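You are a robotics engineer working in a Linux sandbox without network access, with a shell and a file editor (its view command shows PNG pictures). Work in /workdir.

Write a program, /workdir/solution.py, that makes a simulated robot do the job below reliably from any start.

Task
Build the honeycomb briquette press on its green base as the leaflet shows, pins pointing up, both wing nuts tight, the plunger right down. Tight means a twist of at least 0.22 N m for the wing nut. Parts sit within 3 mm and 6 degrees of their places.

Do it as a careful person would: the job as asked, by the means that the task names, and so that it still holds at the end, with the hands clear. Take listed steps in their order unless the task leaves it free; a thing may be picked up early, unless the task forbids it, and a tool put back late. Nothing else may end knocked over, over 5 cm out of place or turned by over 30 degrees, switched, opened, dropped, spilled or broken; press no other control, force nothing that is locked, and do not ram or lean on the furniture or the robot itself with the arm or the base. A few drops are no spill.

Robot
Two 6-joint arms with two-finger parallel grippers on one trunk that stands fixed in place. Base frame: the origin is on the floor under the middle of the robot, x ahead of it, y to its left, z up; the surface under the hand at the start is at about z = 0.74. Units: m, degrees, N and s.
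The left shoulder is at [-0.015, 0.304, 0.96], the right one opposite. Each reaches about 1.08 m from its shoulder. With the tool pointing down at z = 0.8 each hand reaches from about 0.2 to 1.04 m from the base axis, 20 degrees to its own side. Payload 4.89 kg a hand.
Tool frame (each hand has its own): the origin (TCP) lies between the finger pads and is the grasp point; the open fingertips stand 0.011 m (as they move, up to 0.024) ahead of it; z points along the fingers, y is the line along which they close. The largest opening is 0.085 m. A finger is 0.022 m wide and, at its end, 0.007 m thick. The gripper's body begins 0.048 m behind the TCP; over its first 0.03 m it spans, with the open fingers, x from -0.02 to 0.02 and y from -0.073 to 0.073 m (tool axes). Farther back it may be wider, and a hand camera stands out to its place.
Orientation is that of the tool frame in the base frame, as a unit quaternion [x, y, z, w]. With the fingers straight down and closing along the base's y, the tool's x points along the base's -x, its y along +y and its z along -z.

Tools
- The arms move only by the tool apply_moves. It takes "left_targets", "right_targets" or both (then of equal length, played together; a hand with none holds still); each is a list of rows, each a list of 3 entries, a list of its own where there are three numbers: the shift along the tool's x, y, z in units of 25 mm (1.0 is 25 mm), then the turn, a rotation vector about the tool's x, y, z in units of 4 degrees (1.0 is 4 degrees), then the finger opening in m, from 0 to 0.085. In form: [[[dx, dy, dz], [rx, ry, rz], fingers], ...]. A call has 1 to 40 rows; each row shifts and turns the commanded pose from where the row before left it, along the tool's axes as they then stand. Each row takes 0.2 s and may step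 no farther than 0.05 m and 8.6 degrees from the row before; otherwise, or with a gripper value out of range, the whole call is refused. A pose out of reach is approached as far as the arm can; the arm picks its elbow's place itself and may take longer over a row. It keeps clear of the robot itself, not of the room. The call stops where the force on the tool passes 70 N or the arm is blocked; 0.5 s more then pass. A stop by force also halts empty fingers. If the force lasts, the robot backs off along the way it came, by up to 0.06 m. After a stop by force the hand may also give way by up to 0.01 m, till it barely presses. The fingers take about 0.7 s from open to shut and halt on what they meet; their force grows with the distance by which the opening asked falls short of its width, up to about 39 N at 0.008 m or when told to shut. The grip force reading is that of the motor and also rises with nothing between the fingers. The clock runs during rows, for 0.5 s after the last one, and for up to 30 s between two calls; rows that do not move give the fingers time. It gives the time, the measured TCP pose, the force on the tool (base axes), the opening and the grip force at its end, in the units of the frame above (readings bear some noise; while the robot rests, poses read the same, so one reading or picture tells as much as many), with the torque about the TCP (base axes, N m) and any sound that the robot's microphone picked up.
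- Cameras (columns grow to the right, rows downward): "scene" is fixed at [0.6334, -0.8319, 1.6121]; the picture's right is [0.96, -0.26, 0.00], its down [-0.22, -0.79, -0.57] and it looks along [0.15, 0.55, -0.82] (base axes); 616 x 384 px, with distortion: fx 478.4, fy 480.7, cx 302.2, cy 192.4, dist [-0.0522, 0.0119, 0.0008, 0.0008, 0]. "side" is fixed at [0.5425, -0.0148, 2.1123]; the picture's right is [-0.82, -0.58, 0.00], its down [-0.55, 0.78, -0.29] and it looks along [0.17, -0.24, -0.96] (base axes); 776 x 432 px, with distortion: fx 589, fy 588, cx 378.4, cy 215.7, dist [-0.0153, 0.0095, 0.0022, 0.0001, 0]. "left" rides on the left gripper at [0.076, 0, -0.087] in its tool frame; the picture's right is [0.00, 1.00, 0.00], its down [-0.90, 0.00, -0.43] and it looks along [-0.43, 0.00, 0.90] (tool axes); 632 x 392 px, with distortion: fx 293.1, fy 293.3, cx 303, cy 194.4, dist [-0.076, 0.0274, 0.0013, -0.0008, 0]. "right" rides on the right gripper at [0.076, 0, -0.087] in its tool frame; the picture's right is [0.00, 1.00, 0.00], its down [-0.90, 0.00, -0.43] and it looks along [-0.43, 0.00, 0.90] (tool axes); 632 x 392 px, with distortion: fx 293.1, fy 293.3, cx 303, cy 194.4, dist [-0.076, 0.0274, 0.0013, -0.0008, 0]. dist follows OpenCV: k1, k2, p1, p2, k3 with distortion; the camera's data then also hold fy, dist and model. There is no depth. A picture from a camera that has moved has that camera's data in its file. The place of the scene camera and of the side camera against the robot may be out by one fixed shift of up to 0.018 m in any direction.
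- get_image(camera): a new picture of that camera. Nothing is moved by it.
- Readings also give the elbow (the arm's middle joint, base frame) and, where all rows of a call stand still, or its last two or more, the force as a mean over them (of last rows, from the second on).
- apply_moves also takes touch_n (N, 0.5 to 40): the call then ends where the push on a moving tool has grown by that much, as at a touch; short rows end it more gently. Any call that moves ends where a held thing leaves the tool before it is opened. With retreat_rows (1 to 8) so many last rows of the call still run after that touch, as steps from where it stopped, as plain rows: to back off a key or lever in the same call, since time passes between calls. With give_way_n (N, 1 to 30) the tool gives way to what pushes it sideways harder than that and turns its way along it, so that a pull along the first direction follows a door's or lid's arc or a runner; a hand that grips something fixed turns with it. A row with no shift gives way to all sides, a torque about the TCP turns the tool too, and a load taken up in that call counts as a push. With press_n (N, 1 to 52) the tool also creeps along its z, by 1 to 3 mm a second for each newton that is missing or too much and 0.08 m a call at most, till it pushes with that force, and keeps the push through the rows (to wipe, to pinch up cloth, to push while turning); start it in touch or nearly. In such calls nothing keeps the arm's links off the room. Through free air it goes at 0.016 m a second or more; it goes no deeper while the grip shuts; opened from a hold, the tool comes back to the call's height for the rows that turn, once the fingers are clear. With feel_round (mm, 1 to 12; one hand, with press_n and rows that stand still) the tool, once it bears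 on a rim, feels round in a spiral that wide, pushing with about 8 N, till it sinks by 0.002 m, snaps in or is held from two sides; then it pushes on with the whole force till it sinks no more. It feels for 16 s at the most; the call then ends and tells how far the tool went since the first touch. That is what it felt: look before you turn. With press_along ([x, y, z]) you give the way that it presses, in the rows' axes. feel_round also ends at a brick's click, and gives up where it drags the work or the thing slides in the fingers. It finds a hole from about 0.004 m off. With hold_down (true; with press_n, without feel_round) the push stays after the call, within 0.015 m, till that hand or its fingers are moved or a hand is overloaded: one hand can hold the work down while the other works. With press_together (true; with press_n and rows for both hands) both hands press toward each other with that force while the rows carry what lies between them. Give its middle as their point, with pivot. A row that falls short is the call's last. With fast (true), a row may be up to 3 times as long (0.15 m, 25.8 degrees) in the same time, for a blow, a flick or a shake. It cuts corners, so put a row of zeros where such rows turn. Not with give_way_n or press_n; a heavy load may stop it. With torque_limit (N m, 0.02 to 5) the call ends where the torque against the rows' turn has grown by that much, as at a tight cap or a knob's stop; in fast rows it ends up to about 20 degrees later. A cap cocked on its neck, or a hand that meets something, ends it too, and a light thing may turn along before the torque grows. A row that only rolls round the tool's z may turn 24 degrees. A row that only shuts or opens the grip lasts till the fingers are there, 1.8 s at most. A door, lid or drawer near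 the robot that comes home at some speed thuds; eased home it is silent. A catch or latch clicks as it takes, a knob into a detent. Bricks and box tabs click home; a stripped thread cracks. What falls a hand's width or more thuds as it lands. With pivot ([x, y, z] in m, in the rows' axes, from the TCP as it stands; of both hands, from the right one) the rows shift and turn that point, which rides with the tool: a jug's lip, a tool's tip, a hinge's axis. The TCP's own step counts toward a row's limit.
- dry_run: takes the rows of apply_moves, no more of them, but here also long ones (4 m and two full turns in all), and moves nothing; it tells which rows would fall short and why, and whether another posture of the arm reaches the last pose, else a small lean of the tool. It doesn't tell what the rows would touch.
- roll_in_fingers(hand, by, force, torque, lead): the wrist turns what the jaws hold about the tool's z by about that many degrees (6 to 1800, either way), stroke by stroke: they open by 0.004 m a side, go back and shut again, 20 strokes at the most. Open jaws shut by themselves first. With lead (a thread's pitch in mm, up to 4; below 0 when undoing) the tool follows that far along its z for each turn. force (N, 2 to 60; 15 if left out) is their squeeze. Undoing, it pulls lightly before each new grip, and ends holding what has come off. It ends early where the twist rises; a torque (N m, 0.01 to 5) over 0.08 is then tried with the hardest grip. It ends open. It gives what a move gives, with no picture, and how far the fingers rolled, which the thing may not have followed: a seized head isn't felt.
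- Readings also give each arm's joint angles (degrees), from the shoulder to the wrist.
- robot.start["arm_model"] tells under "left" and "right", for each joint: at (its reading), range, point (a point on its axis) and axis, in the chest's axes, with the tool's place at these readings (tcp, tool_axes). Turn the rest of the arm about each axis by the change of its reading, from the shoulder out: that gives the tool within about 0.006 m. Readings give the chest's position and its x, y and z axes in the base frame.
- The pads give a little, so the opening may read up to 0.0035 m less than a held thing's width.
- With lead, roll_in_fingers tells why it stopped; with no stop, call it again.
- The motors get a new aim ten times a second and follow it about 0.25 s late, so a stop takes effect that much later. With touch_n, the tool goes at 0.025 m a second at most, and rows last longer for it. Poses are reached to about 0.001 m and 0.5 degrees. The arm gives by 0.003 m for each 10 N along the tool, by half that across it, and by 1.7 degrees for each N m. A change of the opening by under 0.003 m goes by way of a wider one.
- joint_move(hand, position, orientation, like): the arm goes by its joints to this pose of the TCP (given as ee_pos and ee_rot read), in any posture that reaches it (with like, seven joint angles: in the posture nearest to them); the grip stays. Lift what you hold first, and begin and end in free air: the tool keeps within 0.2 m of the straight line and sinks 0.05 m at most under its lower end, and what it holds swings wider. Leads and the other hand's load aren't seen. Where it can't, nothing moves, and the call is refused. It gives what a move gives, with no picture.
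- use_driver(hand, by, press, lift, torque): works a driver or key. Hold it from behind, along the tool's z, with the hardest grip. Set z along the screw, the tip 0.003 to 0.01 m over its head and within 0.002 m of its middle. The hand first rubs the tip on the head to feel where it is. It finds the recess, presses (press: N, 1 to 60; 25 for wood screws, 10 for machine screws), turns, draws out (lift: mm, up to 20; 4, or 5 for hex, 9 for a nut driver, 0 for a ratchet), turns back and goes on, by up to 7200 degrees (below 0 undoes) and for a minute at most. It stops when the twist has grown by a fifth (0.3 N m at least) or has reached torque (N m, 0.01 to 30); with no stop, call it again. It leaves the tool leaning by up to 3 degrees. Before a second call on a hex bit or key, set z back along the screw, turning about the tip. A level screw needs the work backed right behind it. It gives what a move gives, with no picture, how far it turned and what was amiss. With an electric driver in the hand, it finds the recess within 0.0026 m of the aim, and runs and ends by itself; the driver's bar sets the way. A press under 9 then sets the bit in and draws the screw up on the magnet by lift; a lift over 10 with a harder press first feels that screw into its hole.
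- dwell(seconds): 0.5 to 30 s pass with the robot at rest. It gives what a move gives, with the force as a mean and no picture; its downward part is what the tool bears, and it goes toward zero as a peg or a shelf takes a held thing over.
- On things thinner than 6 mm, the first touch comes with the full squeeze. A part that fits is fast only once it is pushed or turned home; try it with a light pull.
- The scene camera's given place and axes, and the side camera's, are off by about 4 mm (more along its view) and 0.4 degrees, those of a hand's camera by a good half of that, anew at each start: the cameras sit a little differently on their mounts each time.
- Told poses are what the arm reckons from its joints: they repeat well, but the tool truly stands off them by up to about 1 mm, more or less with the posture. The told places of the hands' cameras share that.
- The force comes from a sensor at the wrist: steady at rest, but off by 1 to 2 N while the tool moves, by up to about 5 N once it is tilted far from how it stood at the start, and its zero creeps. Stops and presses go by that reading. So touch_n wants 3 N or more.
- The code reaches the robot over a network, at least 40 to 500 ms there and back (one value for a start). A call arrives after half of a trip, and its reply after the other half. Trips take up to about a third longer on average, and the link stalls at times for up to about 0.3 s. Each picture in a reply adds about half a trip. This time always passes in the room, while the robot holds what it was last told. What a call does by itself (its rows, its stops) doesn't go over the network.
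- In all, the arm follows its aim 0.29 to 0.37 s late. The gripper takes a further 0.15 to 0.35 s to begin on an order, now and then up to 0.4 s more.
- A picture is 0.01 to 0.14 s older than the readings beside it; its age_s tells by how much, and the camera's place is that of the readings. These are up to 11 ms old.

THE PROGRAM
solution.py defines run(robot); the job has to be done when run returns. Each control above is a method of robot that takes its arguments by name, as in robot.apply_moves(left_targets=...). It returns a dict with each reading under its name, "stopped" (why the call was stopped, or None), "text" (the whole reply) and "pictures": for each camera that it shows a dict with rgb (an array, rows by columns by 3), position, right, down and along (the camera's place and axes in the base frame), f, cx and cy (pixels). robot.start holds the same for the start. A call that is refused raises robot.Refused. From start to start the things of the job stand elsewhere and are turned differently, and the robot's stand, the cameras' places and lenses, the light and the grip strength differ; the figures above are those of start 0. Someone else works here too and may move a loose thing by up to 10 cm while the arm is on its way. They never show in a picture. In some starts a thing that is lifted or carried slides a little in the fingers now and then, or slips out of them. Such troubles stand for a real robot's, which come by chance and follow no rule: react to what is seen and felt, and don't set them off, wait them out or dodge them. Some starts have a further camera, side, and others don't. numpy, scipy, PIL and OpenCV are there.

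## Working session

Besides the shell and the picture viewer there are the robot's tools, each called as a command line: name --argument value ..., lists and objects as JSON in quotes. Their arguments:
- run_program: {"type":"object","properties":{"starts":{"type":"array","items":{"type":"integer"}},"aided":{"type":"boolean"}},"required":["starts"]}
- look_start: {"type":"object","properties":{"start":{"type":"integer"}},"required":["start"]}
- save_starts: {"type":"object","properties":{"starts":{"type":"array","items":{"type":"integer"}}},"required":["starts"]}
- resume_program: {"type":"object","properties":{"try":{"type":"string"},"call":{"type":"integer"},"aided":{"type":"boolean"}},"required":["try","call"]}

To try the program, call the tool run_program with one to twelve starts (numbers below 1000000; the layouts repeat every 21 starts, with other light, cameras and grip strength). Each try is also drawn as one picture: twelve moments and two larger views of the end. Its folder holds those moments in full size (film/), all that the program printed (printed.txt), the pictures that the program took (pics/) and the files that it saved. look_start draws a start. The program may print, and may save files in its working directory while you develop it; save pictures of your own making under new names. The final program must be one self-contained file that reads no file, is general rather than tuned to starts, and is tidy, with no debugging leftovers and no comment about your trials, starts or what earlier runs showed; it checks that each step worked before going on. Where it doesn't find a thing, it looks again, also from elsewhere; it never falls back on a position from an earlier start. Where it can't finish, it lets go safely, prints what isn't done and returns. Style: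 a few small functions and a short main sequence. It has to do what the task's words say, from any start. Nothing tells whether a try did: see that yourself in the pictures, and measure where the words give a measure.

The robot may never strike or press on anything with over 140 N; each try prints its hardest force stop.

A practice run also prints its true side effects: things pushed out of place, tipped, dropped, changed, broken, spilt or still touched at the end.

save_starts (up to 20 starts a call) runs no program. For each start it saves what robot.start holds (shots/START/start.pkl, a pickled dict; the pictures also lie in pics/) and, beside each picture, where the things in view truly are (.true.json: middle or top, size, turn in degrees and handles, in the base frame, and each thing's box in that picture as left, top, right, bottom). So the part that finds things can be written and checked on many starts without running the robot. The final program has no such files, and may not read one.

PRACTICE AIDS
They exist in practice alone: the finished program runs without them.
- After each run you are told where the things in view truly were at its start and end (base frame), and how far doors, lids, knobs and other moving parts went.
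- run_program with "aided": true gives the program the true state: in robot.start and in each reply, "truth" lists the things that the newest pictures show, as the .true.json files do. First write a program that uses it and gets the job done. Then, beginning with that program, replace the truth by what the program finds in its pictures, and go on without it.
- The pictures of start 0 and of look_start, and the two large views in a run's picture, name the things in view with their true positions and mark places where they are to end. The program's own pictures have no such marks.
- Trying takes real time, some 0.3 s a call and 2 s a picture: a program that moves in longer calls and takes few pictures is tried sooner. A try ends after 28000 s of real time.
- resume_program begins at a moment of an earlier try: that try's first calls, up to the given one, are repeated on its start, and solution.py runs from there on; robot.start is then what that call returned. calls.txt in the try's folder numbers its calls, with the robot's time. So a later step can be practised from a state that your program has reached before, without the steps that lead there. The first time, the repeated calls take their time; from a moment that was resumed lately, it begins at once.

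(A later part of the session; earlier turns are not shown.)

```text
9201] ang err 0.33 t 12.0 F [-0.5, 0.9, 0.0] w 0.0853 q [-7.0, 37.8, 0.0, 72.1, 109.9, 89.9, 38.2] None []
go [ 0.8   -0.375  0.92 ] -> [ 0.8003 -0.3754  0.9202] ang err 0.57 t 15.8 F [0.2, 1.0, 0.3] w 0.0853 q [-6.9, 37.6, 0.0, 72.7, 110.8, 90.1, -51.9] None []
go [ 0.8   -0.375  0.92 ] -> [ 0.8003 -0.3754  0.9199] ang err 0.08 t 19.4 F [-0.2, 0.9, 0.3] w 0.0853 q [-6.9, 37.9, 0.0, 72.0, 109.9, 90.0, -142.0] None []
go [ 0.7717 -0.3467  1.01  ] -> [ 0.7715 -0.3458  1.01  ] ang err 0.08 t 21.2 F [0.5, 0.5, 0.0] w 0.0853 q [-4.8, 30.8, 0.0, 69.9, 100.7, 90.0, -139.9] None []
go [ 0.8283 -0.3467  1.01  ] -> [ 0.8288 -0.347   1.0097] ang err 0.18 t 25.0 F [0.9, 0.3, 0.7] w 0.0853 q [-4.6, 39.6, 0.0, 55.6, 95.1, 90.0, -49.5] None []
go [ 0.8   -0.415  0.83 ] -> [ 0.7995 -0.4156  0.8305] ang err 0.26 t 27.6 F [0.4, 1.0, 0.8] w 0.0 q [-10.1, 43.0, 0.0, 77.3, 120.1, 90.0, -55.1] None []
go [ 0.83  -0.405  0.8  ] -> [ 0.8302 -0.4047  0.7998] ang err 0.23 t 28.7 F [0.3, 0.8, -0.2] w 0.0 q [-8.8, 48.8, 0.0, 71.5, 120.5, 90.2, -53.8] None []
go [ 0.83  -0.405  0.775] -> [ 0.8304 -0.4052  0.7853] ang err 0.26 t 32.7 F [-0.3, 0.6, 0.8] w 0.0 q [-8.8, 49.9, 0.0, 72.0, 122.1, 90.2, -53.8] stopped in row 17 (right hand): the force on the tool changed by as much as was asked; the commanded pose now lies on the row's line, as far along as the tool got []
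time: 32.7
left_ee_pos: [0.5604, 0.0129, 1.0184]
left_ee_rot: [-0.001, 1.0, 0.0, 0.0]
left_force: [-0.1, -0.3, 0.3]
left_ft_torque: [0.05, -0.01, -0.01]
left_gripper_width: 0.0853
left_gripper_force: 0.1
left_joint angles: [27.2, 20.9, 0.0, 83.4, 104.2, 90.0, 27.2]
left_elbow: [0.1921, 0.3451, 1.357]
right_ee_pos: [0.8304, -0.4052, 0.7853]
right_ee_rot: [-0.383, 0.924, -0.002, 0.001]
right_force: [-0.3, 0.6, 0.8]
right_ft_torque: [-0.08, -0.04, 0.01]
right_gripper_width: 0.0
right_gripper_force: 32.3
right_joint angles: [-8.8, 49.9, 0.0, 72.0, 122.1, 90.2, -53.8]
right_elbow: [0.382, -0.4631, 1.2339]
right joints allow a turn about the tool's z of: [230.0, -120.0]
chest position: [0.0001, -0.0001, 0.96]
chest axes: [[1.0, 0.0, 0.0], [0.0, 1.0, 0.0], [0.0, 0.0, 1.0]]
stopped in row 17 (right hand): the force on the tool changed by as much as was asked; the commanded pose now lies on the row's line, as far along as the tool got
[0.8304, -0.4052, 0.7853] [-0.5, 0.4, -0.1]
go [ 0.8304 -0.4052  0.8853] -> [ 0.8302 -0.4051  0.8851] ang err 0.26 t 35.0 F [-0.2, 0.7, 0.0] w 0.0 q [-8.9, 43.5, 0.0, 67.5, 111.1, 90.0, -53.9] None []

start 3: the program ran to its end; ended at 41 s after 21 calls; force stops 0; side effects: none; picture: runs/005_start3/film.png
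truly, at the start (base frame, m): lifting plate middle [0.889, -0.197, 0.757], turned -44.0 degrees; core pin middle [0.742, -0.182, 0.789], turned -129.0 degrees; core pin middle [0.722, -0.207, 0.789], turned -129.0 degrees; core pin middle [0.702, -0.232, 0.789], turned -129.0 degrees; core pin middle [0.681, -0.257, 0.789], turned -129.0 degrees; core pin middle [0.661, -0.282, 0.789], turned -129.0 degrees; core pin middle [0.641, -0.307, 0.789], turned -129.0 degrees; core pin middle [0.621, -0.331, 0.789], turned -129.0 degrees; red press barrel middle [0.628, -0.49, 0.775], turned -57.0 degrees; yellow filling collar middle [1.019, -0.331, 0.757], turned -134.0 degrees; black plunger middle [0.793, -0.61, 0.811], turned 23.0 degrees; wing nut middle [0.899, -0.498, 0.752], turned -18.0 degrees; wing nut middle [0.883, -0.427, 0.752], turned -127.0 degrees; red geared roller middle [0.409, -0.523, 0.769], turned -45.0 degrees; white geared roller middle [0.472, -0.57, 0.769], turned 135.0 degrees; roller cradle middle [0.441, -0.546, 0.746], turned -135.0 degrees
truly, at the end (base frame, m): lifting plate middle [0.889, -0.197, 0.757], turned -44.0 degrees; core pin middle [0.742, -0.182, 0.789], turned -129.0 degrees; core pin middle [0.722, -0.207, 0.789], turned -129.0 degrees; core pin middle [0.702, -0.232, 0.789], turned -129.0 degrees; core pin middle [0.681, -0.257, 0.789], turned -129.0 degrees; core pin middle [0.661, -0.282, 0.789], turned -129.0 degrees; core pin middle [0.641, -0.307, 0.789], turned -129.0 degrees; core pin middle [0.621, -0.331, 0.789], turned -129.0 degrees; red press barrel middle [0.628, -0.49, 0.775], turned -57.0 degrees; yellow filling collar middle [1.019, -0.331, 0.757], turned -134.0 degrees; black plunger middle [0.793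, -0.61, 0.811], turned 23.0 degrees; wing nut middle [0.899, -0.498, 0.752], turned -18.0 degrees; wing nut middle [0.883, -0.427, 0.752], turned -127.0 degrees; plate rest middle [0.889, -0.197, 0.747], turned -134.0 degrees; pin block middle [0.682, -0.257, 0.752], turned -129.0 degrees; press leaflet middle [1.046, -0.607, 0.873], turned -135.0 degrees
599  0.92  ] ang err 0.41 t 13.9 F [-0.1, -0.1, 0.2] w 0.085 q [-5.5, 40.0, 0.0, 68.5, 108.7, 90.4, 39.5] None []
go [ 0.815 -0.36   0.92 ] -> [ 0.8154 -0.3595  0.9193] ang err 0.29 t 18.2 F [-0.1, -0.2, -0.5] w 0.085 q [-5.6, 40.3, 0.0, 68.0, 108.0, 90.1, -50.7] None []
go [ 0.815 -0.36   0.92 ] -> [ 0.8152 -0.3598  0.9209] ang err 0.25 t 22.3 F [-0.1, 0.0, 0.1] w 0.085 q [-5.7, 40.0, 0.0, 68.2, 108.3, 89.8, -140.9] None []
go [ 0.7867 -0.3317  1.01  ] -> [ 0.7869 -0.3321  1.0098] ang err 0.14 t 24.6 F [0.0, -0.1, -0.2] w 0.085 q [-3.7, 33.2, 0.0, 66.2, 99.4, 89.8, -138.9] None []
go [ 0.8433 -0.3317  1.01  ] -> [ 0.8431 -0.3323  1.0097] ang err 0.03 t 28.9 F [-0.4, 0.1, 0.0] w 0.085 q [-3.4, 42.1, 0.0, 51.4, 93.5, 90.0, -48.4] None []
go [ 0.815 -0.4    0.83 ] -> [ 0.8151 -0.3997  0.8305] ang err 0.12 t 32.1 F [0.3, 0.2, -0.4] w 0.0 q [-8.7, 44.8, 0.0, 74.0, 118.9, 90.0, -53.7] None []
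go [ 0.845 -0.39   0.8  ] -> [ 0.8447 -0.3899  0.7998] ang err 0.03 t 33.4 F [-0.1, 0.0, 0.4] w 0.0 q [-7.6, 50.8, 0.0, 67.6, 118.4, 90.0, -52.7] None []
go [ 0.845 -0.39   0.775] -> [ 0.845  -0.39    0.7857] ang err 0.12 t 37.7 F [-0.4, -0.4, 1.0] w 0.0 q [-7.6, 51.8, 0.0, 68.1, 119.9, 90.0, -52.7] stopped in row 18 (right hand): the force on the tool changed by as much as was asked; the commanded pose now lies on the row's line, as far along as the tool got []
time: 37.7
left_ee_pos: [0.5953, 0.0306, 1.005]
left_ee_rot: [0.0, 1.0, 0.0, 0.001]
left_force: [-0.1, 0.3, 0.1]
left_ft_torque: [-0.04, -0.01, -0.01]
left_gripper_width: 0.085
left_gripper_force: 0.1
left_joint angles: [24.3, 23.5, 0.0, 81.7, 105.2, 90.0, 24.3]
left_elbow: [0.2121, 0.344, 1.3502]
right_ee_pos: [0.845, -0.39, 0.7857]
right_ee_rot: [-0.383, 0.924, -0.001, 0.0]
right_force: [-0.4, -0.4, 1.0]
right_ft_torque: [0.08, -0.04, 0.04]
right_gripper_width: 0.0
right_gripper_force: 31.8
right_joint angles: [-7.6, 51.8, 0.0, 68.1, 119.9, 90.0, -52.7]
right_elbow: [0.392, -0.4569, 1.2229]
right joints allow a turn about the tool's z of: [220.0, -120.0]
chest position: [-0.0, 0.0001, 0.96]
chest axes: [[1.0, 0.0, 0.0], [0.0, 1.0, 0.0], [0.0, 0.0, 1.0]]
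stopped in row 18 (right hand): the force on the tool changed by as much as was asked; the commanded pose now lies on the row's line, as far along as the tool got
[0.8451, -0.3901, 0.7857] [-0.4, -0.3, 0.0]
go [ 0.845  -0.39    0.8857] -> [ 0.8449 -0.3901  0.8851] ang err 0.11 t 40.5 F [-0.2, -0.1, -0.8] w 0.0 q [-7.6, 45.6, 0.0, 63.8, 109.5, 90.0, -52.7] None []

start 4: the program ran to its end; ended at 45 s after 21 calls; force stops 0; side effects: none; picture: runs/005_start4/film.png
truly, at the start (base frame, m): lifting plate middle [0.887, -0.198, 0.757], turned -40.0 degrees; core pin middle [0.767, -0.219, 0.789], turned -138.0 degrees; core pin middle [0.743, -0.24, 0.789], turned -138.0 degrees; core pin middle [0.72, -0.262, 0.789], turned -138.0 degrees; core pin middle [0.696, -0.283, 0.789], turned -138.0 degrees; core pin middle [0.672, -0.304, 0.789], turned -138.0 degrees; core pin middle [0.648, -0.326, 0.789], turned -138.0 degrees; core pin middle [0.624, -0.347, 0.789], turned -138.0 degrees; red press barrel middle [0.602, -0.477, 0.775], turned -48.0 degrees; yellow filling collar middle [1.014, -0.342, 0.757], turned 46.0 degrees; black plunger middle [0.785, -0.557, 0.811], turned -138.0 degrees; wing nut middle [0.932, -0.445, 0.752], turned -22.0 degrees; wing nut middle [0.863, -0.487, 0.752], turned -68.0 degrees; yellow guard plate middle [0.545, -0.608, 0.781], turned -135.0 degrees; yellow guard plate middle [0.58, -0.643, 0.781], turned -135.0 degrees; white geared roller middle [0.472, -0.57, 0.769], turned 135.0 degrees
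truly, at the end (base frame, m): lifting plate middle [0.887, -0.198, 0.757], turned -40.0 degrees; core pin middle [0.767, -0.219, 0.789], turned -138.0 degrees; core pin middle [0.743, -0.24, 0.789], turned -138.0 degrees; core pin middle [0.72, -0.262, 0.789], turned -138.0 degrees; core pin middle [0.696, -0.283, 0.789], turned -138.0 degrees; core pin middle [0.672, -0.304, 0.789], turned -138.0 degrees; core pin middle [0.648, -0.326, 0.789], turned -138.0 degrees; core pin middle [0.624, -0.347, 0.789], turned -138.0 degrees; red press barrel middle [0.602, -0.477, 0.775], turned -48.0 degrees; yellow filling collar middle [1.014, -0.342, 0.757], turned 46.0 degrees; black plunger middle [0.785, -0.557, 0.811], turned -138.0 degrees; wing nut middle [0.932, -0.445, 0.752], turned -22.0 degrees; wing nut middle [0.863, -0.487, 0.752], turned -68.0 degrees; pin block middle [0.696, -0.283, 0.752], turned -138.0 degrees; plate rest middle [0.887, -0.198, 0.747], turned -130.0 degrees; press leaflet middle [1.026, -0.616, 0.873], turned -136.0 degrees
803  0.92  ] ang err 0.35 t 15.1 F [0.2, -0.3, 0.6] w 0.0852 q [-7.3, 37.8, 0.0, 72.0, 109.7, 90.0, 37.4] None []
go [ 0.8  -0.38  0.92] -> [ 0.7998 -0.3807  0.92  ] ang err 0.42 t 19.7 F [0.2, -0.1, -0.1] w 0.0852 q [-7.4, 37.9, 0.0, 72.0, 109.6, 90.1, -52.0] None []
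go [ 0.8  -0.38  0.92] -> [ 0.7998 -0.3798  0.92  ] ang err 0.14 t 24.4 F [-0.2, -0.2, 0.6] w 0.0852 q [-7.3, 37.7, 0.0, 72.3, 110.1, 90.0, -142.5] None []
go [ 0.7717 -0.3517  1.01  ] -> [ 0.7718 -0.352   1.0096] ang err 0.14 t 27.1 F [0.0, -0.2, 0.2] w 0.0852 q [-5.3, 30.7, 0.0, 70.1, 100.9, 90.0, -140.4] None []
go [ 0.8283 -0.3517  1.01  ] -> [ 0.8281 -0.3517  1.0101] ang err 0.36 t 31.8 F [0.1, -0.2, 0.1] w 0.0852 q [-5.0, 39.3, 0.0, 56.1, 95.3, 89.7, -50.1] None []
go [ 0.8  -0.42  0.83] -> [ 0.7995 -0.4207  0.8302] ang err 0.18 t 35.4 F [0.4, 0.1, 0.1] w 0.0 q [-10.5, 43.0, 0.0, 77.5, 120.4, 90.0, -55.6] None []
go [ 0.83 -0.41  0.8 ] -> [ 0.8305 -0.4104  0.7994] ang err 0.21 t 36.8 F [-0.3, -0.1, 1.1] w 0.0 q [-9.3, 49.0, 0.0, 71.2, 120.0, 90.0, -54.4] None []
go [ 0.83  -0.41   0.775] -> [ 0.8306 -0.4104  0.7863] ang err 0.68 t 41.2 F [-0.1, -0.1, 1.7] w 0.0 q [-9.2, 49.9, 0.0, 71.7, 121.6, 90.5, -53.7] stopped in row 17 (right hand): the force on the tool changed by as much as was asked; the commanded pose now lies on the row's line, as far along as the tool got []
time: 41.2
left_ee_pos: [0.561, -0.0034, 1.0579]
left_ee_rot: [-0.001, 1.0, 0.0, 0.001]
left_force: [0.2, -0.5, -0.6]
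left_ft_torque: [0.06, 0.03, 0.0]
left_gripper_width: 0.0852
left_gripper_force: 0.0
left_joint angles: [28.4, 21.2, 0.0, 77.1, 98.4, 90.0, 28.5]
left_elbow: [0.1921, 0.3408, 1.3559]
right_ee_pos: [0.8306, -0.4104, 0.7863]
right_ee_rot: [-0.379, 0.925, -0.004, -0.002]
right_force: [-0.1, -0.1, 1.7]
right_ft_torque: [0.02, 0.02, 0.02]
right_gripper_width: 0.0
right_gripper_force: 34.6
right_joint angles: [-9.2, 49.9, 0.0, 71.7, 121.6, 90.5, -53.7]
right_elbow: [0.382, -0.4649, 1.2339]
right joints allow a turn about the tool's z of: [230.0, -120.0]
chest position: [-0.0, 0.0002, 0.9601]
chest axes: [[1.0, 0.0, 0.0], [0.0, 1.0, 0.0], [0.0, 0.0, 1.0]]
stopped in row 17 (right hand): the force on the tool changed by as much as was asked; the commanded pose now lies on the row's line, as far along as the tool got
[0.8306, -0.4103, 0.7863] [-0.4, -0.1, 1.0]
go [ 0.8306 -0.4104  0.8863] -> [ 0.8299 -0.4106  0.886 ] ang err 0.00 t 44.3 F [0.1, 0.0, -0.3] w 0.0 q [-9.2, 43.5, 0.0, 67.6, 111.1, 90.5, -53.7] None []

start 5: the program ran to its end; ended at 36 s after 21 calls; force stops 0; side effects: none; picture: runs/005_start5/film.png
truly, at the start (base frame, m): lifting plate middle [0.935, -0.146, 0.757], turned -46.0 degrees; core pin middle [0.768, -0.128, 0.789], turned -134.0 degrees; core pin middle [0.746, -0.151, 0.789], turned -134.0 degrees; core pin middle [0.724, -0.174, 0.789], turned -134.0 degrees; core pin middle [0.701, -0.197, 0.789], turned -134.0 degrees; core pin middle [0.679, -0.219, 0.789], turned -134.0 degrees; core pin middle [0.656, -0.242, 0.789], turned -134.0 degrees; core pin middle [0.634, -0.265, 0.789], turned -134.0 degrees; red press barrel middle [0.659, -0.425, 0.775], turned -48.0 degrees; yellow filling collar middle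 [1.07, -0.286, 0.757], turned -135.0 degrees; black plunger middle [0.831, -0.53, 0.811], turned -55.0 degrees; wing nut middle [0.931, -0.501, 0.752], turned 41.0 degrees; wing nut middle [0.922, -0.363, 0.752], turned 11.0 degrees; red geared roller middle [0.445, -0.488, 0.769], turned -45.0 degrees; white geared roller middle [0.507, -0.535, 0.769], turned 135.0 degrees; roller cradle middle [0.476, -0.511, 0.746], turned -135.0 degrees
truly, at the end (base frame, m): lifting plate middle [0.935, -0.146, 0.757], turned -46.0 degrees; core pin middle [0.768, -0.128, 0.789], turned -134.0 degrees; core pin middle [0.746, -0.151, 0.789], turned -134.0 degrees; core pin middle [0.724, -0.174, 0.789], turned -134.0 degrees; core pin middle [0.701, -0.197, 0.789], turned -134.0 degrees; core pin middle [0.679, -0.219, 0.789], turned -134.0 degrees; core pin middle [0.656, -0.242, 0.789], turned -134.0 degrees; core pin middle [0.634, -0.265, 0.789], turned -134.0 degrees; red press barrel middle [0.659, -0.425, 0.775], turned -48.0 degrees; yellow filling collar middle [1.07, -0.286, 0.757], turned -135.0 degrees; black plunger middle [0.831, -0.53, 0.811], turned -55.0 degrees; wing nut middle [0.931, -0.501, 0.752], turned 41.0 degrees; wing nut middle [0.922, -0.363, 0.752], turned 11.0 degrees; pin block middle [0.701, -0.197, 0.752], turned -134.0 degrees; plate rest middle [0.935, -0.146, 0.747], turned -136.0 degrees; press leaflet middle [1.025, -0.611, 0.873], turned -134.0 degrees
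.9201] ang err 0.25 t 12.4 F [0.2, 0.3, 0.2] w 0.0852 q [-4.4, 42.4, 0.0, 64.1, 106.5, 90.1, 40.4] None []
go [ 0.83  -0.345  0.92 ] -> [ 0.8295 -0.3451  0.9202] ang err 0.35 t 16.1 F [0.1, -0.2, -0.3] w 0.0852 q [-4.4, 42.2, 0.0, 64.5, 106.8, 90.1, -49.1] None []
go [ 0.83  -0.345  0.92 ] -> [ 0.8295 -0.3448  0.9203] ang err 0.18 t 20.0 F [-0.1, -0.5, 0.1] w 0.0852 q [-4.5, 42.3, 0.0, 64.3, 106.5, 89.8, -139.6] None []
go [ 0.8017 -0.3167  1.01  ] -> [ 0.8022 -0.3173  1.01  ] ang err 0.18 t 21.9 F [0.0, -0.1, 0.0] w 0.0852 q [-2.5, 35.8, 0.0, 61.9, 97.6, 89.8, -137.6] None []
go [ 0.8583 -0.3167  1.01  ] -> [ 0.8582 -0.3165  1.0099] ang err 0.26 t 25.8 F [-0.8, 0.0, -0.1] w 0.0852 q [-2.2, 45.0, 0.0, 46.3, 91.5, 89.8, -47.2] None []
go [ 0.83  -0.385  0.83 ] -> [ 0.8295 -0.3854  0.8301] ang err 0.26 t 28.5 F [0.3, -0.1, 0.5] w 0.0 q [-7.4, 46.9, 0.0, 70.1, 116.8, 90.2, -52.4] None []
go [ 0.86  -0.375  0.8  ] -> [ 0.8602 -0.3753  0.8005] ang err 0.16 t 29.8 F [-0.2, -0.2, -0.2] w 0.0 q [-6.4, 52.8, 0.0, 63.6, 116.5, 90.1, -51.4] None []
go [ 0.86  -0.375  0.775] -> [ 0.8598 -0.3752  0.7874] ang err 0.23 t 33.6 F [-0.4, 0.1, 1.4] w 0.0 q [-6.4, 53.7, 0.0, 64.0, 117.8, 90.1, -51.4] stopped in row 16 (right hand): the force on the tool changed by as much as was asked; the commanded pose now lies on the row's line, as far along as the tool got []
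time: 33.6
left_ee_pos: [0.4741, 0.0101, 1.1001]
left_ee_rot: [0.0, 1.0, 0.0, 0.0]
left_force: [0.1, -0.7, 0.0]
left_ft_torque: [0.09, 0.02, -0.01]
left_gripper_width: 0.0852
left_gripper_force: 0.1
left_joint angles: [31.4, 10.4, 0.0, 84.9, 95.3, 90.0, 31.4]
left_elbow: [0.122, 0.3741, 1.378]
right_ee_pos: [0.8598, -0.3752, 0.7874]
right_ee_rot: [-0.383, 0.924, -0.002, 0.0]
right_force: [-0.4, 0.1, 1.4]
right_ft_torque: [-0.05, -0.03, 0.02]
right_gripper_width: 0.0
right_gripper_force: 24.7
right_joint angles: [-6.4, 53.7, 0.0, 64.0, 117.8, 90.1, -51.4]
right_elbow: [0.4011, -0.4509, 1.2121]
right joints allow a turn about the tool's z of: [220.0, -120.0]
chest position: [0.0001, -0.0001, 0.9597]
chest axes: [[1.0, 0.0, 0.0], [0.0, 1.0, 0.0], [0.0, 0.0, 1.0]]
stopped in row 16 (right hand): the force on the tool changed by as much as was asked; the commanded pose now lies on the row's line, as far along as the tool got
[0.8598, -0.3752, 0.7874] [0.0, 0.1, 0.7]
go [ 0.8598 -0.3752  0.8874] -> [ 0.8601 -0.3755  0.8874] ang err 0.00 t 36.0 F [-0.4, 0.1, -0.3] w 0.0 q [-6.4, 47.8, 0.0, 59.4, 107.4, 90.1, -51.4] None []

start 6: the program ran to its end; ended at 47 s after 21 calls; force stops 0; side effects: none; picture: runs/005_start6/film.png
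truly, at the start (base frame, m): lifting plate middle [0.85, -0.158, 0.757], turned -43.0 degrees; core pin middle [0.724, -0.184, 0.789], turned -137.0 degrees; core pin middle [0.7, -0.206, 0.789], turned -137.0 degrees; core pin middle [0.677, -0.227, 0.789], turned -137.0 degrees; core pin middle [0.654, -0.249, 0.789], turned -137.0 degrees; core pin middle [0.63, -0.271, 0.789], turned -137.0 degrees; core pin middle [0.607, -0.293, 0.789], turned -137.0 degrees; core pin middle [0.584, -0.315, 0.789], turned -137.0 degrees; red press barrel middle [0.596, -0.472, 0.775], turned -42.0 degrees; yellow filling collar middle [0.992, -0.339, 0.757], turned 130.0 degrees; black plunger middle [0.782, -0.618, 0.811], turned -100.0 degrees; wing nut middle [0.918, -0.436, 0.752], turned -168.0 degrees; wing nut middle [0.843, -0.494, 0.752], turned 28.0 degrees; red geared roller middle [0.409, -0.523, 0.769], turned -45.0 degrees; white geared roller middle [0.472, -0.57, 0.769], turned 135.0 degrees; roller cradle middle [0.441, -0.546, 0.746], turned -135.0 degrees
truly, at the end (base frame, m): lifting plate middle [0.85, -0.158, 0.757], turned -43.0 degrees; core pin middle [0.724, -0.184, 0.789], turned -137.0 degrees; core pin middle [0.7, -0.206, 0.789], turned -137.0 degrees; core pin middle [0.677, -0.227, 0.789], turned -137.0 degrees; core pin middle [0.654, -0.249, 0.789], turned -137.0 degrees; core pin middle [0.63, -0.271, 0.789], turned -137.0 degrees; core pin middle [0.607, -0.293, 0.789], turned -137.0 degrees; core pin middle [0.584, -0.315, 0.789], turned -137.0 degrees; red press barrel middle [0.596, -0.472, 0.775], turned -42.0 degrees; yellow filling collar middle [0.992, -0.339, 0.757], turned 130.0 degrees; black plunger middle [0.782,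 -0.618, 0.811], turned -100.0 degrees; wing nut middle [0.918, -0.436, 0.752], turned -168.0 degrees; wing nut middle [0.843, -0.494, 0.752], turned 28.0 degrees; plate rest middle [0.85, -0.158, 0.747], turned -133.0 degrees; pin block middle [0.654, -0.249, 0.752], turned -137.0 degrees; press leaflet middle [1.046, -0.607, 0.873], turned -135.0 degrees
.8204 -0.3511  0.9196] ang err 0.31 t 16.1 F [-0.2, 0.1, 0.1] w 0.0851 q [-5.0, 41.0, 0.0, 66.7, 107.5, 89.9, 40.3] None []
go [ 0.82 -0.35  0.92] -> [ 0.8194 -0.3498  0.9201] ang err 0.21 t 20.9 F [0.0, 0.0, 0.4] w 0.0851 q [-4.9, 40.7, 0.0, 67.1, 107.9, 89.9, -50.1] None []
go [ 0.82 -0.35  0.92] -> [ 0.8196 -0.3497  0.9197] ang err 0.12 t 25.6 F [-0.2, -0.2, 0.3] w 0.0851 q [-4.8, 40.9, 0.0, 66.9, 107.6, 90.0, -139.7] None []
go [ 0.7917 -0.3217  1.01  ] -> [ 0.7913 -0.3211  1.0104] ang err 0.21 t 28.6 F [-0.3, -0.2, 0.1] w 0.0851 q [-2.8, 34.0, 0.0, 64.8, 98.9, 90.0, -137.6] None []
go [ 0.8483 -0.3217  1.01  ] -> [ 0.8479 -0.3219  1.01  ] ang err 0.24 t 33.2 F [-0.2, -0.2, 0.0] w 0.0851 q [-2.6, 43.0, 0.0, 49.7, 93.0, 90.1, -47.8] None []
go [ 0.82 -0.39  0.83] -> [ 0.8208 -0.3904  0.8303] ang err 0.23 t 36.9 F [-0.2, 0.0, 0.0] w 0.0 q [-7.8, 45.6, 0.0, 72.6, 118.2, 90.2, -52.8] None []
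go [ 0.85 -0.38  0.8 ] -> [ 0.8501 -0.3801  0.8003] ang err 0.26 t 38.4 F [0.1, -0.5, 0.5] w 0.0 q [-6.8, 51.5, 0.0, 66.2, 117.7, 90.3, -51.8] None []
go [ 0.85  -0.38   0.775] -> [ 0.8503 -0.3799  0.7856] ang err 0.23 t 43.1 F [-0.5, 0.0, 1.1] w 0.0 q [-6.9, 52.5, 0.0, 66.5, 119.0, 89.8, -51.9] stopped in row 19 (right hand): the force on the tool changed by as much as was asked; the commanded pose now lies on the row's line, as far along as the tool got []
time: 43.1
left_ee_pos: [0.5578, 0.0521, 1.0604]
left_ee_rot: [-0.001, 1.0, 0.0, 0.0]
left_force: [-0.3, 0.0, 0.3]
left_ft_torque: [-0.01, -0.04, 0.02]
left_gripper_width: 0.0851
left_gripper_force: 0.0
left_joint angles: [24.0, 16.1, 0.0, 83.5, 99.7, 90.0, 24.0]
left_elbow: [0.165, 0.3661, 1.368]
right_ee_pos: [0.8503, -0.3799, 0.7856]
right_ee_rot: [-0.383, 0.924, 0.002, 0.0]
right_force: [-0.5, 0.0, 1.1]
right_ft_torque: [-0.03, -0.04, 0.01]
right_gripper_width: 0.0
right_gripper_force: 26.2
right_joint angles: [-6.9, 52.5, 0.0, 66.5, 119.0, 89.8, -51.9]
right_elbow: [0.3959, -0.4541, 1.2179]
right joints allow a turn about the tool's z of: [220.0, -120.0]
chest position: [0.0001, 0.0, 0.96]
chest axes: [[1.0, 0.0, 0.0], [0.0, 1.0, 0.0], [0.0, 0.0, 1.0]]
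stopped in row 19 (right hand): the force on the tool changed by as much as was asked; the commanded pose now lies on the row's line, as far along as the tool got
[0.8503, -0.3799, 0.7856] [-0.2, -0.3, 0.6]
go [ 0.8503 -0.3799  0.8856] -> [ 0.8501 -0.3799  0.8852] ang err 0.11 t 46.6 F [-0.1, 0.2, 0.1] w 0.0 q [-6.9, 46.5, 0.0, 62.1, 108.6, 89.7, -51.9] None []

start 7: the program ran to its end; ended at 38 s after 21 calls; force stops 0; side effects: none; picture: runs/005_start7/film.png
truly, at the start (base frame, m): lifting plate middle [0.874, -0.16, 0.757], turned -40.0 degrees; core pin middle [0.743, -0.183, 0.789], turned -120.0 degrees; core pin middle [0.727, -0.211, 0.789], turned -120.0 degrees; core pin middle [0.711, -0.239, 0.789], turned -120.0 degrees; core pin middle [0.695, -0.266, 0.789], turned -120.0 degrees; core pin middle [0.679, -0.294, 0.789], turned -120.0 degrees; core pin middle [0.663, -0.322, 0.789], turned -120.0 degrees; core pin middle [0.647, -0.35, 0.789], turned -120.0 degrees; red press barrel middle [0.596, -0.445, 0.775], turned -41.0 degrees; yellow filling collar middle [1.013, -0.315, 0.757], turned 134.0 degrees; black plunger middle [0.751, -0.589, 0.811], turned 162.0 degrees; wing nut middle [0.87, -0.419, 0.752], turned -121.0 degrees; wing nut middle [0.84, -0.529, 0.752], turned 52.0 degrees; red geared roller middle [0.409, -0.523, 0.769], turned -45.0 degrees; white geared roller middle [0.472, -0.57, 0.769], turned 135.0 degrees; yellow guard plate middle [0.545, -0.608, 0.781], turned -135.0 degrees
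truly, at the end (base frame, m): lifting plate middle [0.874, -0.16, 0.757], turned -40.0 degrees; core pin middle [0.743, -0.183, 0.789], turned -120.0 degrees; core pin middle [0.727, -0.211, 0.789], turned -120.0 degrees; core pin middle [0.711, -0.239, 0.789], turned -120.0 degrees; core pin middle [0.695, -0.266, 0.789], turned -120.0 degrees; core pin middle [0.679, -0.294, 0.789], turned -120.0 degrees; core pin middle [0.663, -0.322, 0.789], turned -120.0 degrees; core pin middle [0.647, -0.35, 0.789], turned -120.0 degrees; red press barrel middle [0.596, -0.445, 0.775], turned -41.0 degrees; yellow filling collar middle [1.013, -0.315, 0.757], turned 134.0 degrees; black plunger middle [0.751, -0.589, 0.811], turned 162.0 degrees; wing nut middle [0.87, -0.419, 0.752], turned -121.0 degrees; wing nut middle [0.84, -0.529, 0.752], turned 52.0 degrees; pin block middle [0.695, -0.266, 0.752], turned -120.0 degrees; plate rest middle [0.874, -0.16, 0.747], turned -130.0 degrees; press leaflet middle [1.019, -0.635, 0.873], turned -135.0 degrees
202] ang err 0.26 t 13.0 F [0.4, -0.4, -0.2] w 0.0853 q [-5.3, 40.1, 0.0, 68.2, 108.5, 89.9, 39.7] None []
go [ 0.815 -0.355  0.92 ] -> [ 0.8141 -0.355   0.9202] ang err 0.57 t 17.1 F [0.2, 0.1, -0.2] w 0.0853 q [-5.3, 40.1, 0.0, 68.0, 107.8, 90.0, -50.6] None []
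go [ 0.815 -0.355  0.92 ] -> [ 0.815  -0.355   0.9201] ang err 0.16 t 21.0 F [0.1, -0.8, -0.1] w 0.0853 q [-5.3, 40.2, 0.0, 68.0, 108.0, 90.1, -140.3] None []
go [ 0.7867 -0.3267  1.01  ] -> [ 0.7864 -0.327   1.0099] ang err 0.12 t 23.1 F [0.6, -0.1, -0.3] w 0.0853 q [-3.2, 33.3, 0.0, 66.1, 99.4, 90.1, -138.2] None []
go [ 0.8433 -0.3267  1.01  ] -> [ 0.8429 -0.3265  1.0101] ang err 0.14 t 27.0 F [0.4, -0.5, -0.4] w 0.0853 q [-2.9, 42.3, 0.0, 50.9, 93.1, 90.1, -47.9] None []
go [ 0.815 -0.395  0.83 ] -> [ 0.8165 -0.395   0.8301] ang err 0.26 t 29.9 F [0.0, -0.8, -0.6] w 0.0 q [-8.4, 45.0, 0.0, 73.8, 118.9, 89.8, -53.4] None []
go [ 0.845 -0.385  0.8  ] -> [ 0.8449 -0.3852  0.8001] ang err 0.12 t 31.1 F [-0.3, -0.9, -0.2] w 0.0 q [-7.3, 50.7, 0.0, 67.7, 118.6, 89.9, -52.3] None []
go [ 0.845 -0.385  0.775] -> [ 0.8452 -0.3846  0.7861] ang err 0.33 t 35.5 F [0.5, -0.5, 0.1] w 0.0 q [-7.2, 51.7, 0.0, 68.2, 120.2, 90.1, -52.2] stopped in row 18 (right hand): the force on the tool changed by as much as was asked; the commanded pose now lies on the row's line, as far along as the tool got []
time: 35.5
left_ee_pos: [0.5598, 0.0199, 1.0535]
left_ee_rot: [0.0, 1.0, 0.0, 0.0]
left_force: [0.6, 0.0, -0.3]
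left_ft_torque: [-0.02, 0.09, 0.01]
left_gripper_width: 0.0853
left_gripper_force: 0.2
left_joint angles: [26.6, 19.2, 0.0, 80.5, 99.7, 90.0, 26.6]
left_elbow: [0.1821, 0.351, 1.3611]
right_ee_pos: [0.8452, -0.3846, 0.7861]
right_ee_rot: [-0.383, 0.924, -0.002, 0.002]
right_force: [0.5, -0.5, 0.1]
right_ft_torque: [0.07, 0.04, 0.02]
right_gripper_width: 0.0
right_gripper_force: 34.4
right_joint angles: [-7.2, 51.7, 0.0, 68.2, 120.2, 90.1, -52.2]
right_elbow: [0.3922, -0.455, 1.223]
right joints allow a turn about the tool's z of: [220.0, -120.0]
chest position: [-0.0001, -0.0, 0.9601]
chest axes: [[1.0, 0.0, 0.0], [0.0, 1.0, 0.0], [0.0, 0.0, 1.0]]
stopped in row 18 (right hand): the force on the tool changed by as much as was asked; the commanded pose now lies on the row's line, as far along as the tool got
[0.8452, -0.3845, 0.7861] [0.2, -0.8, -0.4]
go [ 0.8452 -0.3846  0.8861] -> [ 0.8451 -0.3848  0.8855] ang err 0.00 t 38.0 F [0.5, -0.7, -0.9] w 0.0 q [-7.2, 45.6, 0.0, 63.9, 109.8, 90.1, -52.2] None []

start 8: the program ran to its end; ended at 35 s after 21 calls; force stops 0; side effects: none; picture: runs/005_start8/film.png
truly, at the start (base frame, m): lifting plate middle [0.839, -0.209, 0.757], turned -47.0 degrees; core pin middle [0.706, -0.206, 0.789], turned -130.0 degrees; core pin middle [0.686, -0.231, 0.789], turned -130.0 degrees; core pin middle [0.665, -0.255, 0.789], turned -130.0 degrees; core pin middle [0.645, -0.28, 0.789], turned -130.0 degrees; core pin middle [0.624, -0.304, 0.789], turned -130.0 degrees; core pin middle [0.604, -0.329, 0.789], turned -130.0 degrees; core pin middle [0.583, -0.354, 0.789], turned -130.0 degrees; red press barrel middle [0.575, -0.484, 0.775], turned -41.0 degrees; yellow filling collar middle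 [0.987, -0.408, 0.757], turned 143.0 degrees; black plunger middle [0.71, -0.613, 0.811], turned 114.0 degrees; wing nut middle [0.802, -0.512, 0.752], turned 76.0 degrees; wing nut middle [0.866, -0.529, 0.752], turned 25.0 degrees; yellow guard plate middle [0.509, -0.643, 0.781], turned -135.0 degrees; white geared roller middle [0.436, -0.606, 0.769], turned 135.0 degrees; red geared roller middle [0.374, -0.559, 0.769], turned -45.0 degrees
truly, at the end (base frame, m): lifting plate middle [0.839, -0.209, 0.757], turned -47.0 degrees; core pin middle [0.706, -0.206, 0.789], turned -130.0 degrees; core pin middle [0.686, -0.231, 0.789], turned -130.0 degrees; core pin middle [0.665, -0.255, 0.789], turned -130.0 degrees; core pin middle [0.645, -0.28, 0.789], turned -130.0 degrees; core pin middle [0.624, -0.304, 0.789], turned -130.0 degrees; core pin middle [0.604, -0.329, 0.789], turned -130.0 degrees; core pin middle [0.583, -0.354, 0.789], turned -130.0 degrees; red press barrel middle [0.575, -0.484, 0.775], turned -41.0 degrees; yellow filling collar middle [0.987, -0.408, 0.757], turned 143.0 degrees; black plunger middle [0.71, -0.613, 0.811], turned 114.0 degrees; wing nut middle [0.802, -0.512, 0.752], turned 76.0 degrees; wing nut middle [0.866, -0.529, 0.752], turned 25.0 degrees; pin block middle [0.645, -0.28, 0.752], turned -130.0 degrees; plate rest middle [0.839, -0.209, 0.747], turned -137.0 degrees; press leaflet middle [1.004, -0.659, 0.873], turned -135.0 degrees
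4101  0.9202] ang err 0.14 t 11.9 F [-0.1, 0.1, 0.4] w 0.0853 q [-10.1, 33.0, 0.0, 80.2, 113.2, 90.2, 34.8] None []
go [ 0.765 -0.41   0.92 ] -> [ 0.765  -0.4101  0.9203] ang err 0.31 t 15.5 F [-0.4, 0.7, 0.5] w 0.0853 q [-10.2, 33.0, 0.0, 80.2, 113.3, 89.9, -55.4] None []
go [ 0.765 -0.41   0.92 ] -> [ 0.7653 -0.41    0.9206] ang err 0.38 t 19.2 F [0.1, 0.9, 0.4] w 0.0853 q [-10.2, 33.1, 0.0, 79.9, 112.8, 89.9, -144.9] None []
go [ 0.7367 -0.3817  1.01  ] -> [ 0.7363 -0.3818  1.0096] ang err 0.14 t 21.0 F [-0.2, 0.0, 0.6] w 0.0853 q [-8.2, 25.5, 0.0, 78.2, 103.7, 89.9, -143.4] None []
go [ 0.7933 -0.3817  1.01  ] -> [ 0.7937 -0.3816  1.0101] ang err 0.14 t 24.8 F [0.0, 0.0, 0.4] w 0.0853 q [-7.5, 33.6, 0.0, 65.5, 99.2, 90.1, -52.4] None []
go [ 0.765 -0.45   0.83 ] -> [ 0.7656 -0.4508  0.8294] ang err 0.36 t 27.5 F [-0.3, -0.1, 0.2] w 0.0 q [-13.5, 39.0, 0.0, 85.1, 124.3, 89.9, -58.4] None []
go [ 0.795 -0.44   0.8  ] -> [ 0.7941 -0.4397  0.8001] ang err 0.33 t 28.6 F [-1.2, 0.7, 0.0] w 0.0 q [-12.1, 44.6, 0.0, 79.4, 123.8, 89.9, -57.0] None []
go [ 0.795 -0.44   0.775] -> [ 0.7945 -0.4398  0.786 ] ang err 0.37 t 32.8 F [0.6, 0.2, 0.4] w 0.0 q [-11.9, 45.8, 0.0, 79.7, 125.4, 90.4, -56.9] stopped in row 18 (right hand): the force on the tool changed by as much as was asked; the commanded pose now lies on the row's line, as far along as the tool got []
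time: 32.8
left_ee_pos: [0.4741, -0.0112, 1.104]
left_ee_rot: [-0.001, 1.0, 0.0, 0.0]
left_force: [0.5, 0.5, 0.0]
left_ft_torque: [-0.06, 0.05, 0.0]
left_gripper_width: 0.0853
left_gripper_force: 0.0
left_joint angles: [33.2, 12.4, 0.0, 81.8, 94.2, 89.9, 33.3]
left_elbow: [0.133, 0.364, 1.3752]
right_ee_pos: [0.7945, -0.4398, 0.786]
right_ee_rot: [-0.382, 0.924, -0.001, -0.003]
right_force: [0.6, 0.2, 0.4]
right_ft_torque: [0.01, 0.08, -0.03]
right_gripper_width: 0.0
right_gripper_force: 30.1
right_joint angles: [-11.9, 45.8, 0.0, 79.7, 125.4, 90.4, -56.9]
right_elbow: [0.36, -0.4761, 1.256]
right joints allow a turn about the tool's z of: [230.0, -110.0]
chest position: [0.0, 0.0001, 0.96]
chest axes: [[1.0, 0.0, 0.0], [0.0, 1.0, 0.0], [0.0, 0.0, 1.0]]
stopped in row 18 (right hand): the force on the tool changed by as much as was asked; the commanded pose now lies on the row's line, as far along as the tool got
[0.7945, -0.4398, 0.786] [0.0, 0.2, 0.0]
go [ 0.7945 -0.4398  0.886 ] -> [ 0.7943 -0.4398  0.8856] ang err 0.11 t 35.2 F [-0.3, 1.0, 0.1] w 0.0 q [-11.9, 38.9, 0.0, 75.7, 114.4, 90.4, -56.9] None []

start 9: the program ran to its end; ended at 40 s after 21 calls; force stops 0; side effects: none; picture: runs/005_start9/film.png
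truly, at the start (base frame, m): lifting plate middle [0.884, -0.176, 0.757], turned -45.0 degrees; core pin middle [0.757, -0.182, 0.789], turned -111.0 degrees; core pin middle [0.746, -0.212, 0.789], turned -111.0 degrees; core pin middle [0.734, -0.242, 0.789], turned -111.0 degrees; core pin middle [0.723, -0.271, 0.789], turned -111.0 degrees; core pin middle [0.711, -0.301, 0.789], turned -111.0 degrees; core pin middle [0.7, -0.331, 0.789], turned -111.0 degrees; core pin middle [0.688, -0.361, 0.789], turned -111.0 degrees; red press barrel middle [0.638, -0.454, 0.775], turned 139.0 degrees; yellow filling collar middle [1.03, -0.323, 0.757], turned -145.0 degrees; black plunger middle [0.802, -0.553, 0.811], turned 29.0 degrees; wing nut middle [0.943, -0.395, 0.752], turned -76.0 degrees; wing nut middle [0.846, -0.443, 0.752], turned -104.0 degrees; red geared roller middle [0.409, -0.523, 0.769], turned -45.0 degrees; white geared roller middle [0.472, -0.57, 0.769], turned 135.0 degrees; yellow guard plate middle [0.545, -0.608, 0.781], turned -135.0 degrees
truly, at the end (base frame, m): lifting plate middle [0.884, -0.176, 0.757], turned -45.0 degrees; core pin middle [0.757, -0.182, 0.789], turned -111.0 degrees; core pin middle [0.746, -0.212, 0.789], turned -111.0 degrees; core pin middle [0.734, -0.242, 0.789], turned -111.0 degrees; core pin middle [0.723, -0.271, 0.789], turned -111.0 degrees; core pin middle [0.711, -0.301, 0.789], turned -111.0 degrees; core pin middle [0.7, -0.331, 0.789], turned -111.0 degrees; core pin middle [0.688, -0.361, 0.789], turned -111.0 degrees; red press barrel middle [0.638, -0.454, 0.775], turned 139.0 degrees; yellow filling collar middle [1.03, -0.323, 0.757], turned -145.0 degrees; black plunger middle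 [0.802, -0.553, 0.811], turned 29.0 degrees; wing nut middle [0.943, -0.395, 0.752], turned -76.0 degrees; wing nut middle [0.846, -0.443, 0.752], turned -104.0 degrees; pin block middle [0.723, -0.271, 0.752], turned -111.0 degrees; plate rest middle [0.884, -0.176, 0.747], turned -135.0 degrees; press leaflet middle [1.03, -0.615, 0.873], turned -136.0 degrees
 [ 0.81   -0.3699  0.9202] ang err 0.27 t 13.7 F [0.3, 0.3, 0.3] w 0.0853 q [-6.4, 39.1, 0.0, 70.0, 109.3, 90.0, 38.5] None []
go [ 0.81 -0.37  0.92] -> [ 0.81   -0.37    0.9199] ang err 0.08 t 17.7 F [0.0, -0.1, 0.3] w 0.0853 q [-6.4, 39.3, 0.0, 69.7, 108.9, 90.0, -51.3] None []
go [ 0.81 -0.37  0.92] -> [ 0.81   -0.37    0.9198] ang err 0.14 t 21.9 F [0.0, -0.3, 0.4] w 0.0853 q [-6.4, 39.3, 0.0, 69.6, 108.8, 90.0, -141.5] None []
go [ 0.7817 -0.3417  1.01  ] -> [ 0.7821 -0.3415  1.0102] ang err 0.14 t 24.1 F [0.0, -0.6, 0.1] w 0.0853 q [-4.4, 32.4, 0.0, 67.3, 99.7, 90.0, -139.5] None []
go [ 0.8383 -0.3417  1.01  ] -> [ 0.8381 -0.3421  1.0101] ang err 0.23 t 28.3 F [-0.5, -0.2, -0.2] w 0.0853 q [-4.2, 41.2, 0.0, 52.8, 93.8, 89.8, -49.2] None []
go [ 0.81 -0.41  0.83] -> [ 0.8095 -0.4099  0.8301] ang err 0.27 t 31.3 F [0.5, -0.2, 0.4] w 0.0 q [-9.5, 44.2, 0.0, 75.2, 119.3, 90.1, -54.4] None []
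go [ 0.84 -0.4   0.8 ] -> [ 0.8404 -0.3996  0.8   ] ang err 0.18 t 32.6 F [0.0, 0.0, 0.1] w 0.0 q [-8.4, 50.1, 0.0, 69.0, 119.1, 89.8, -53.4] None []
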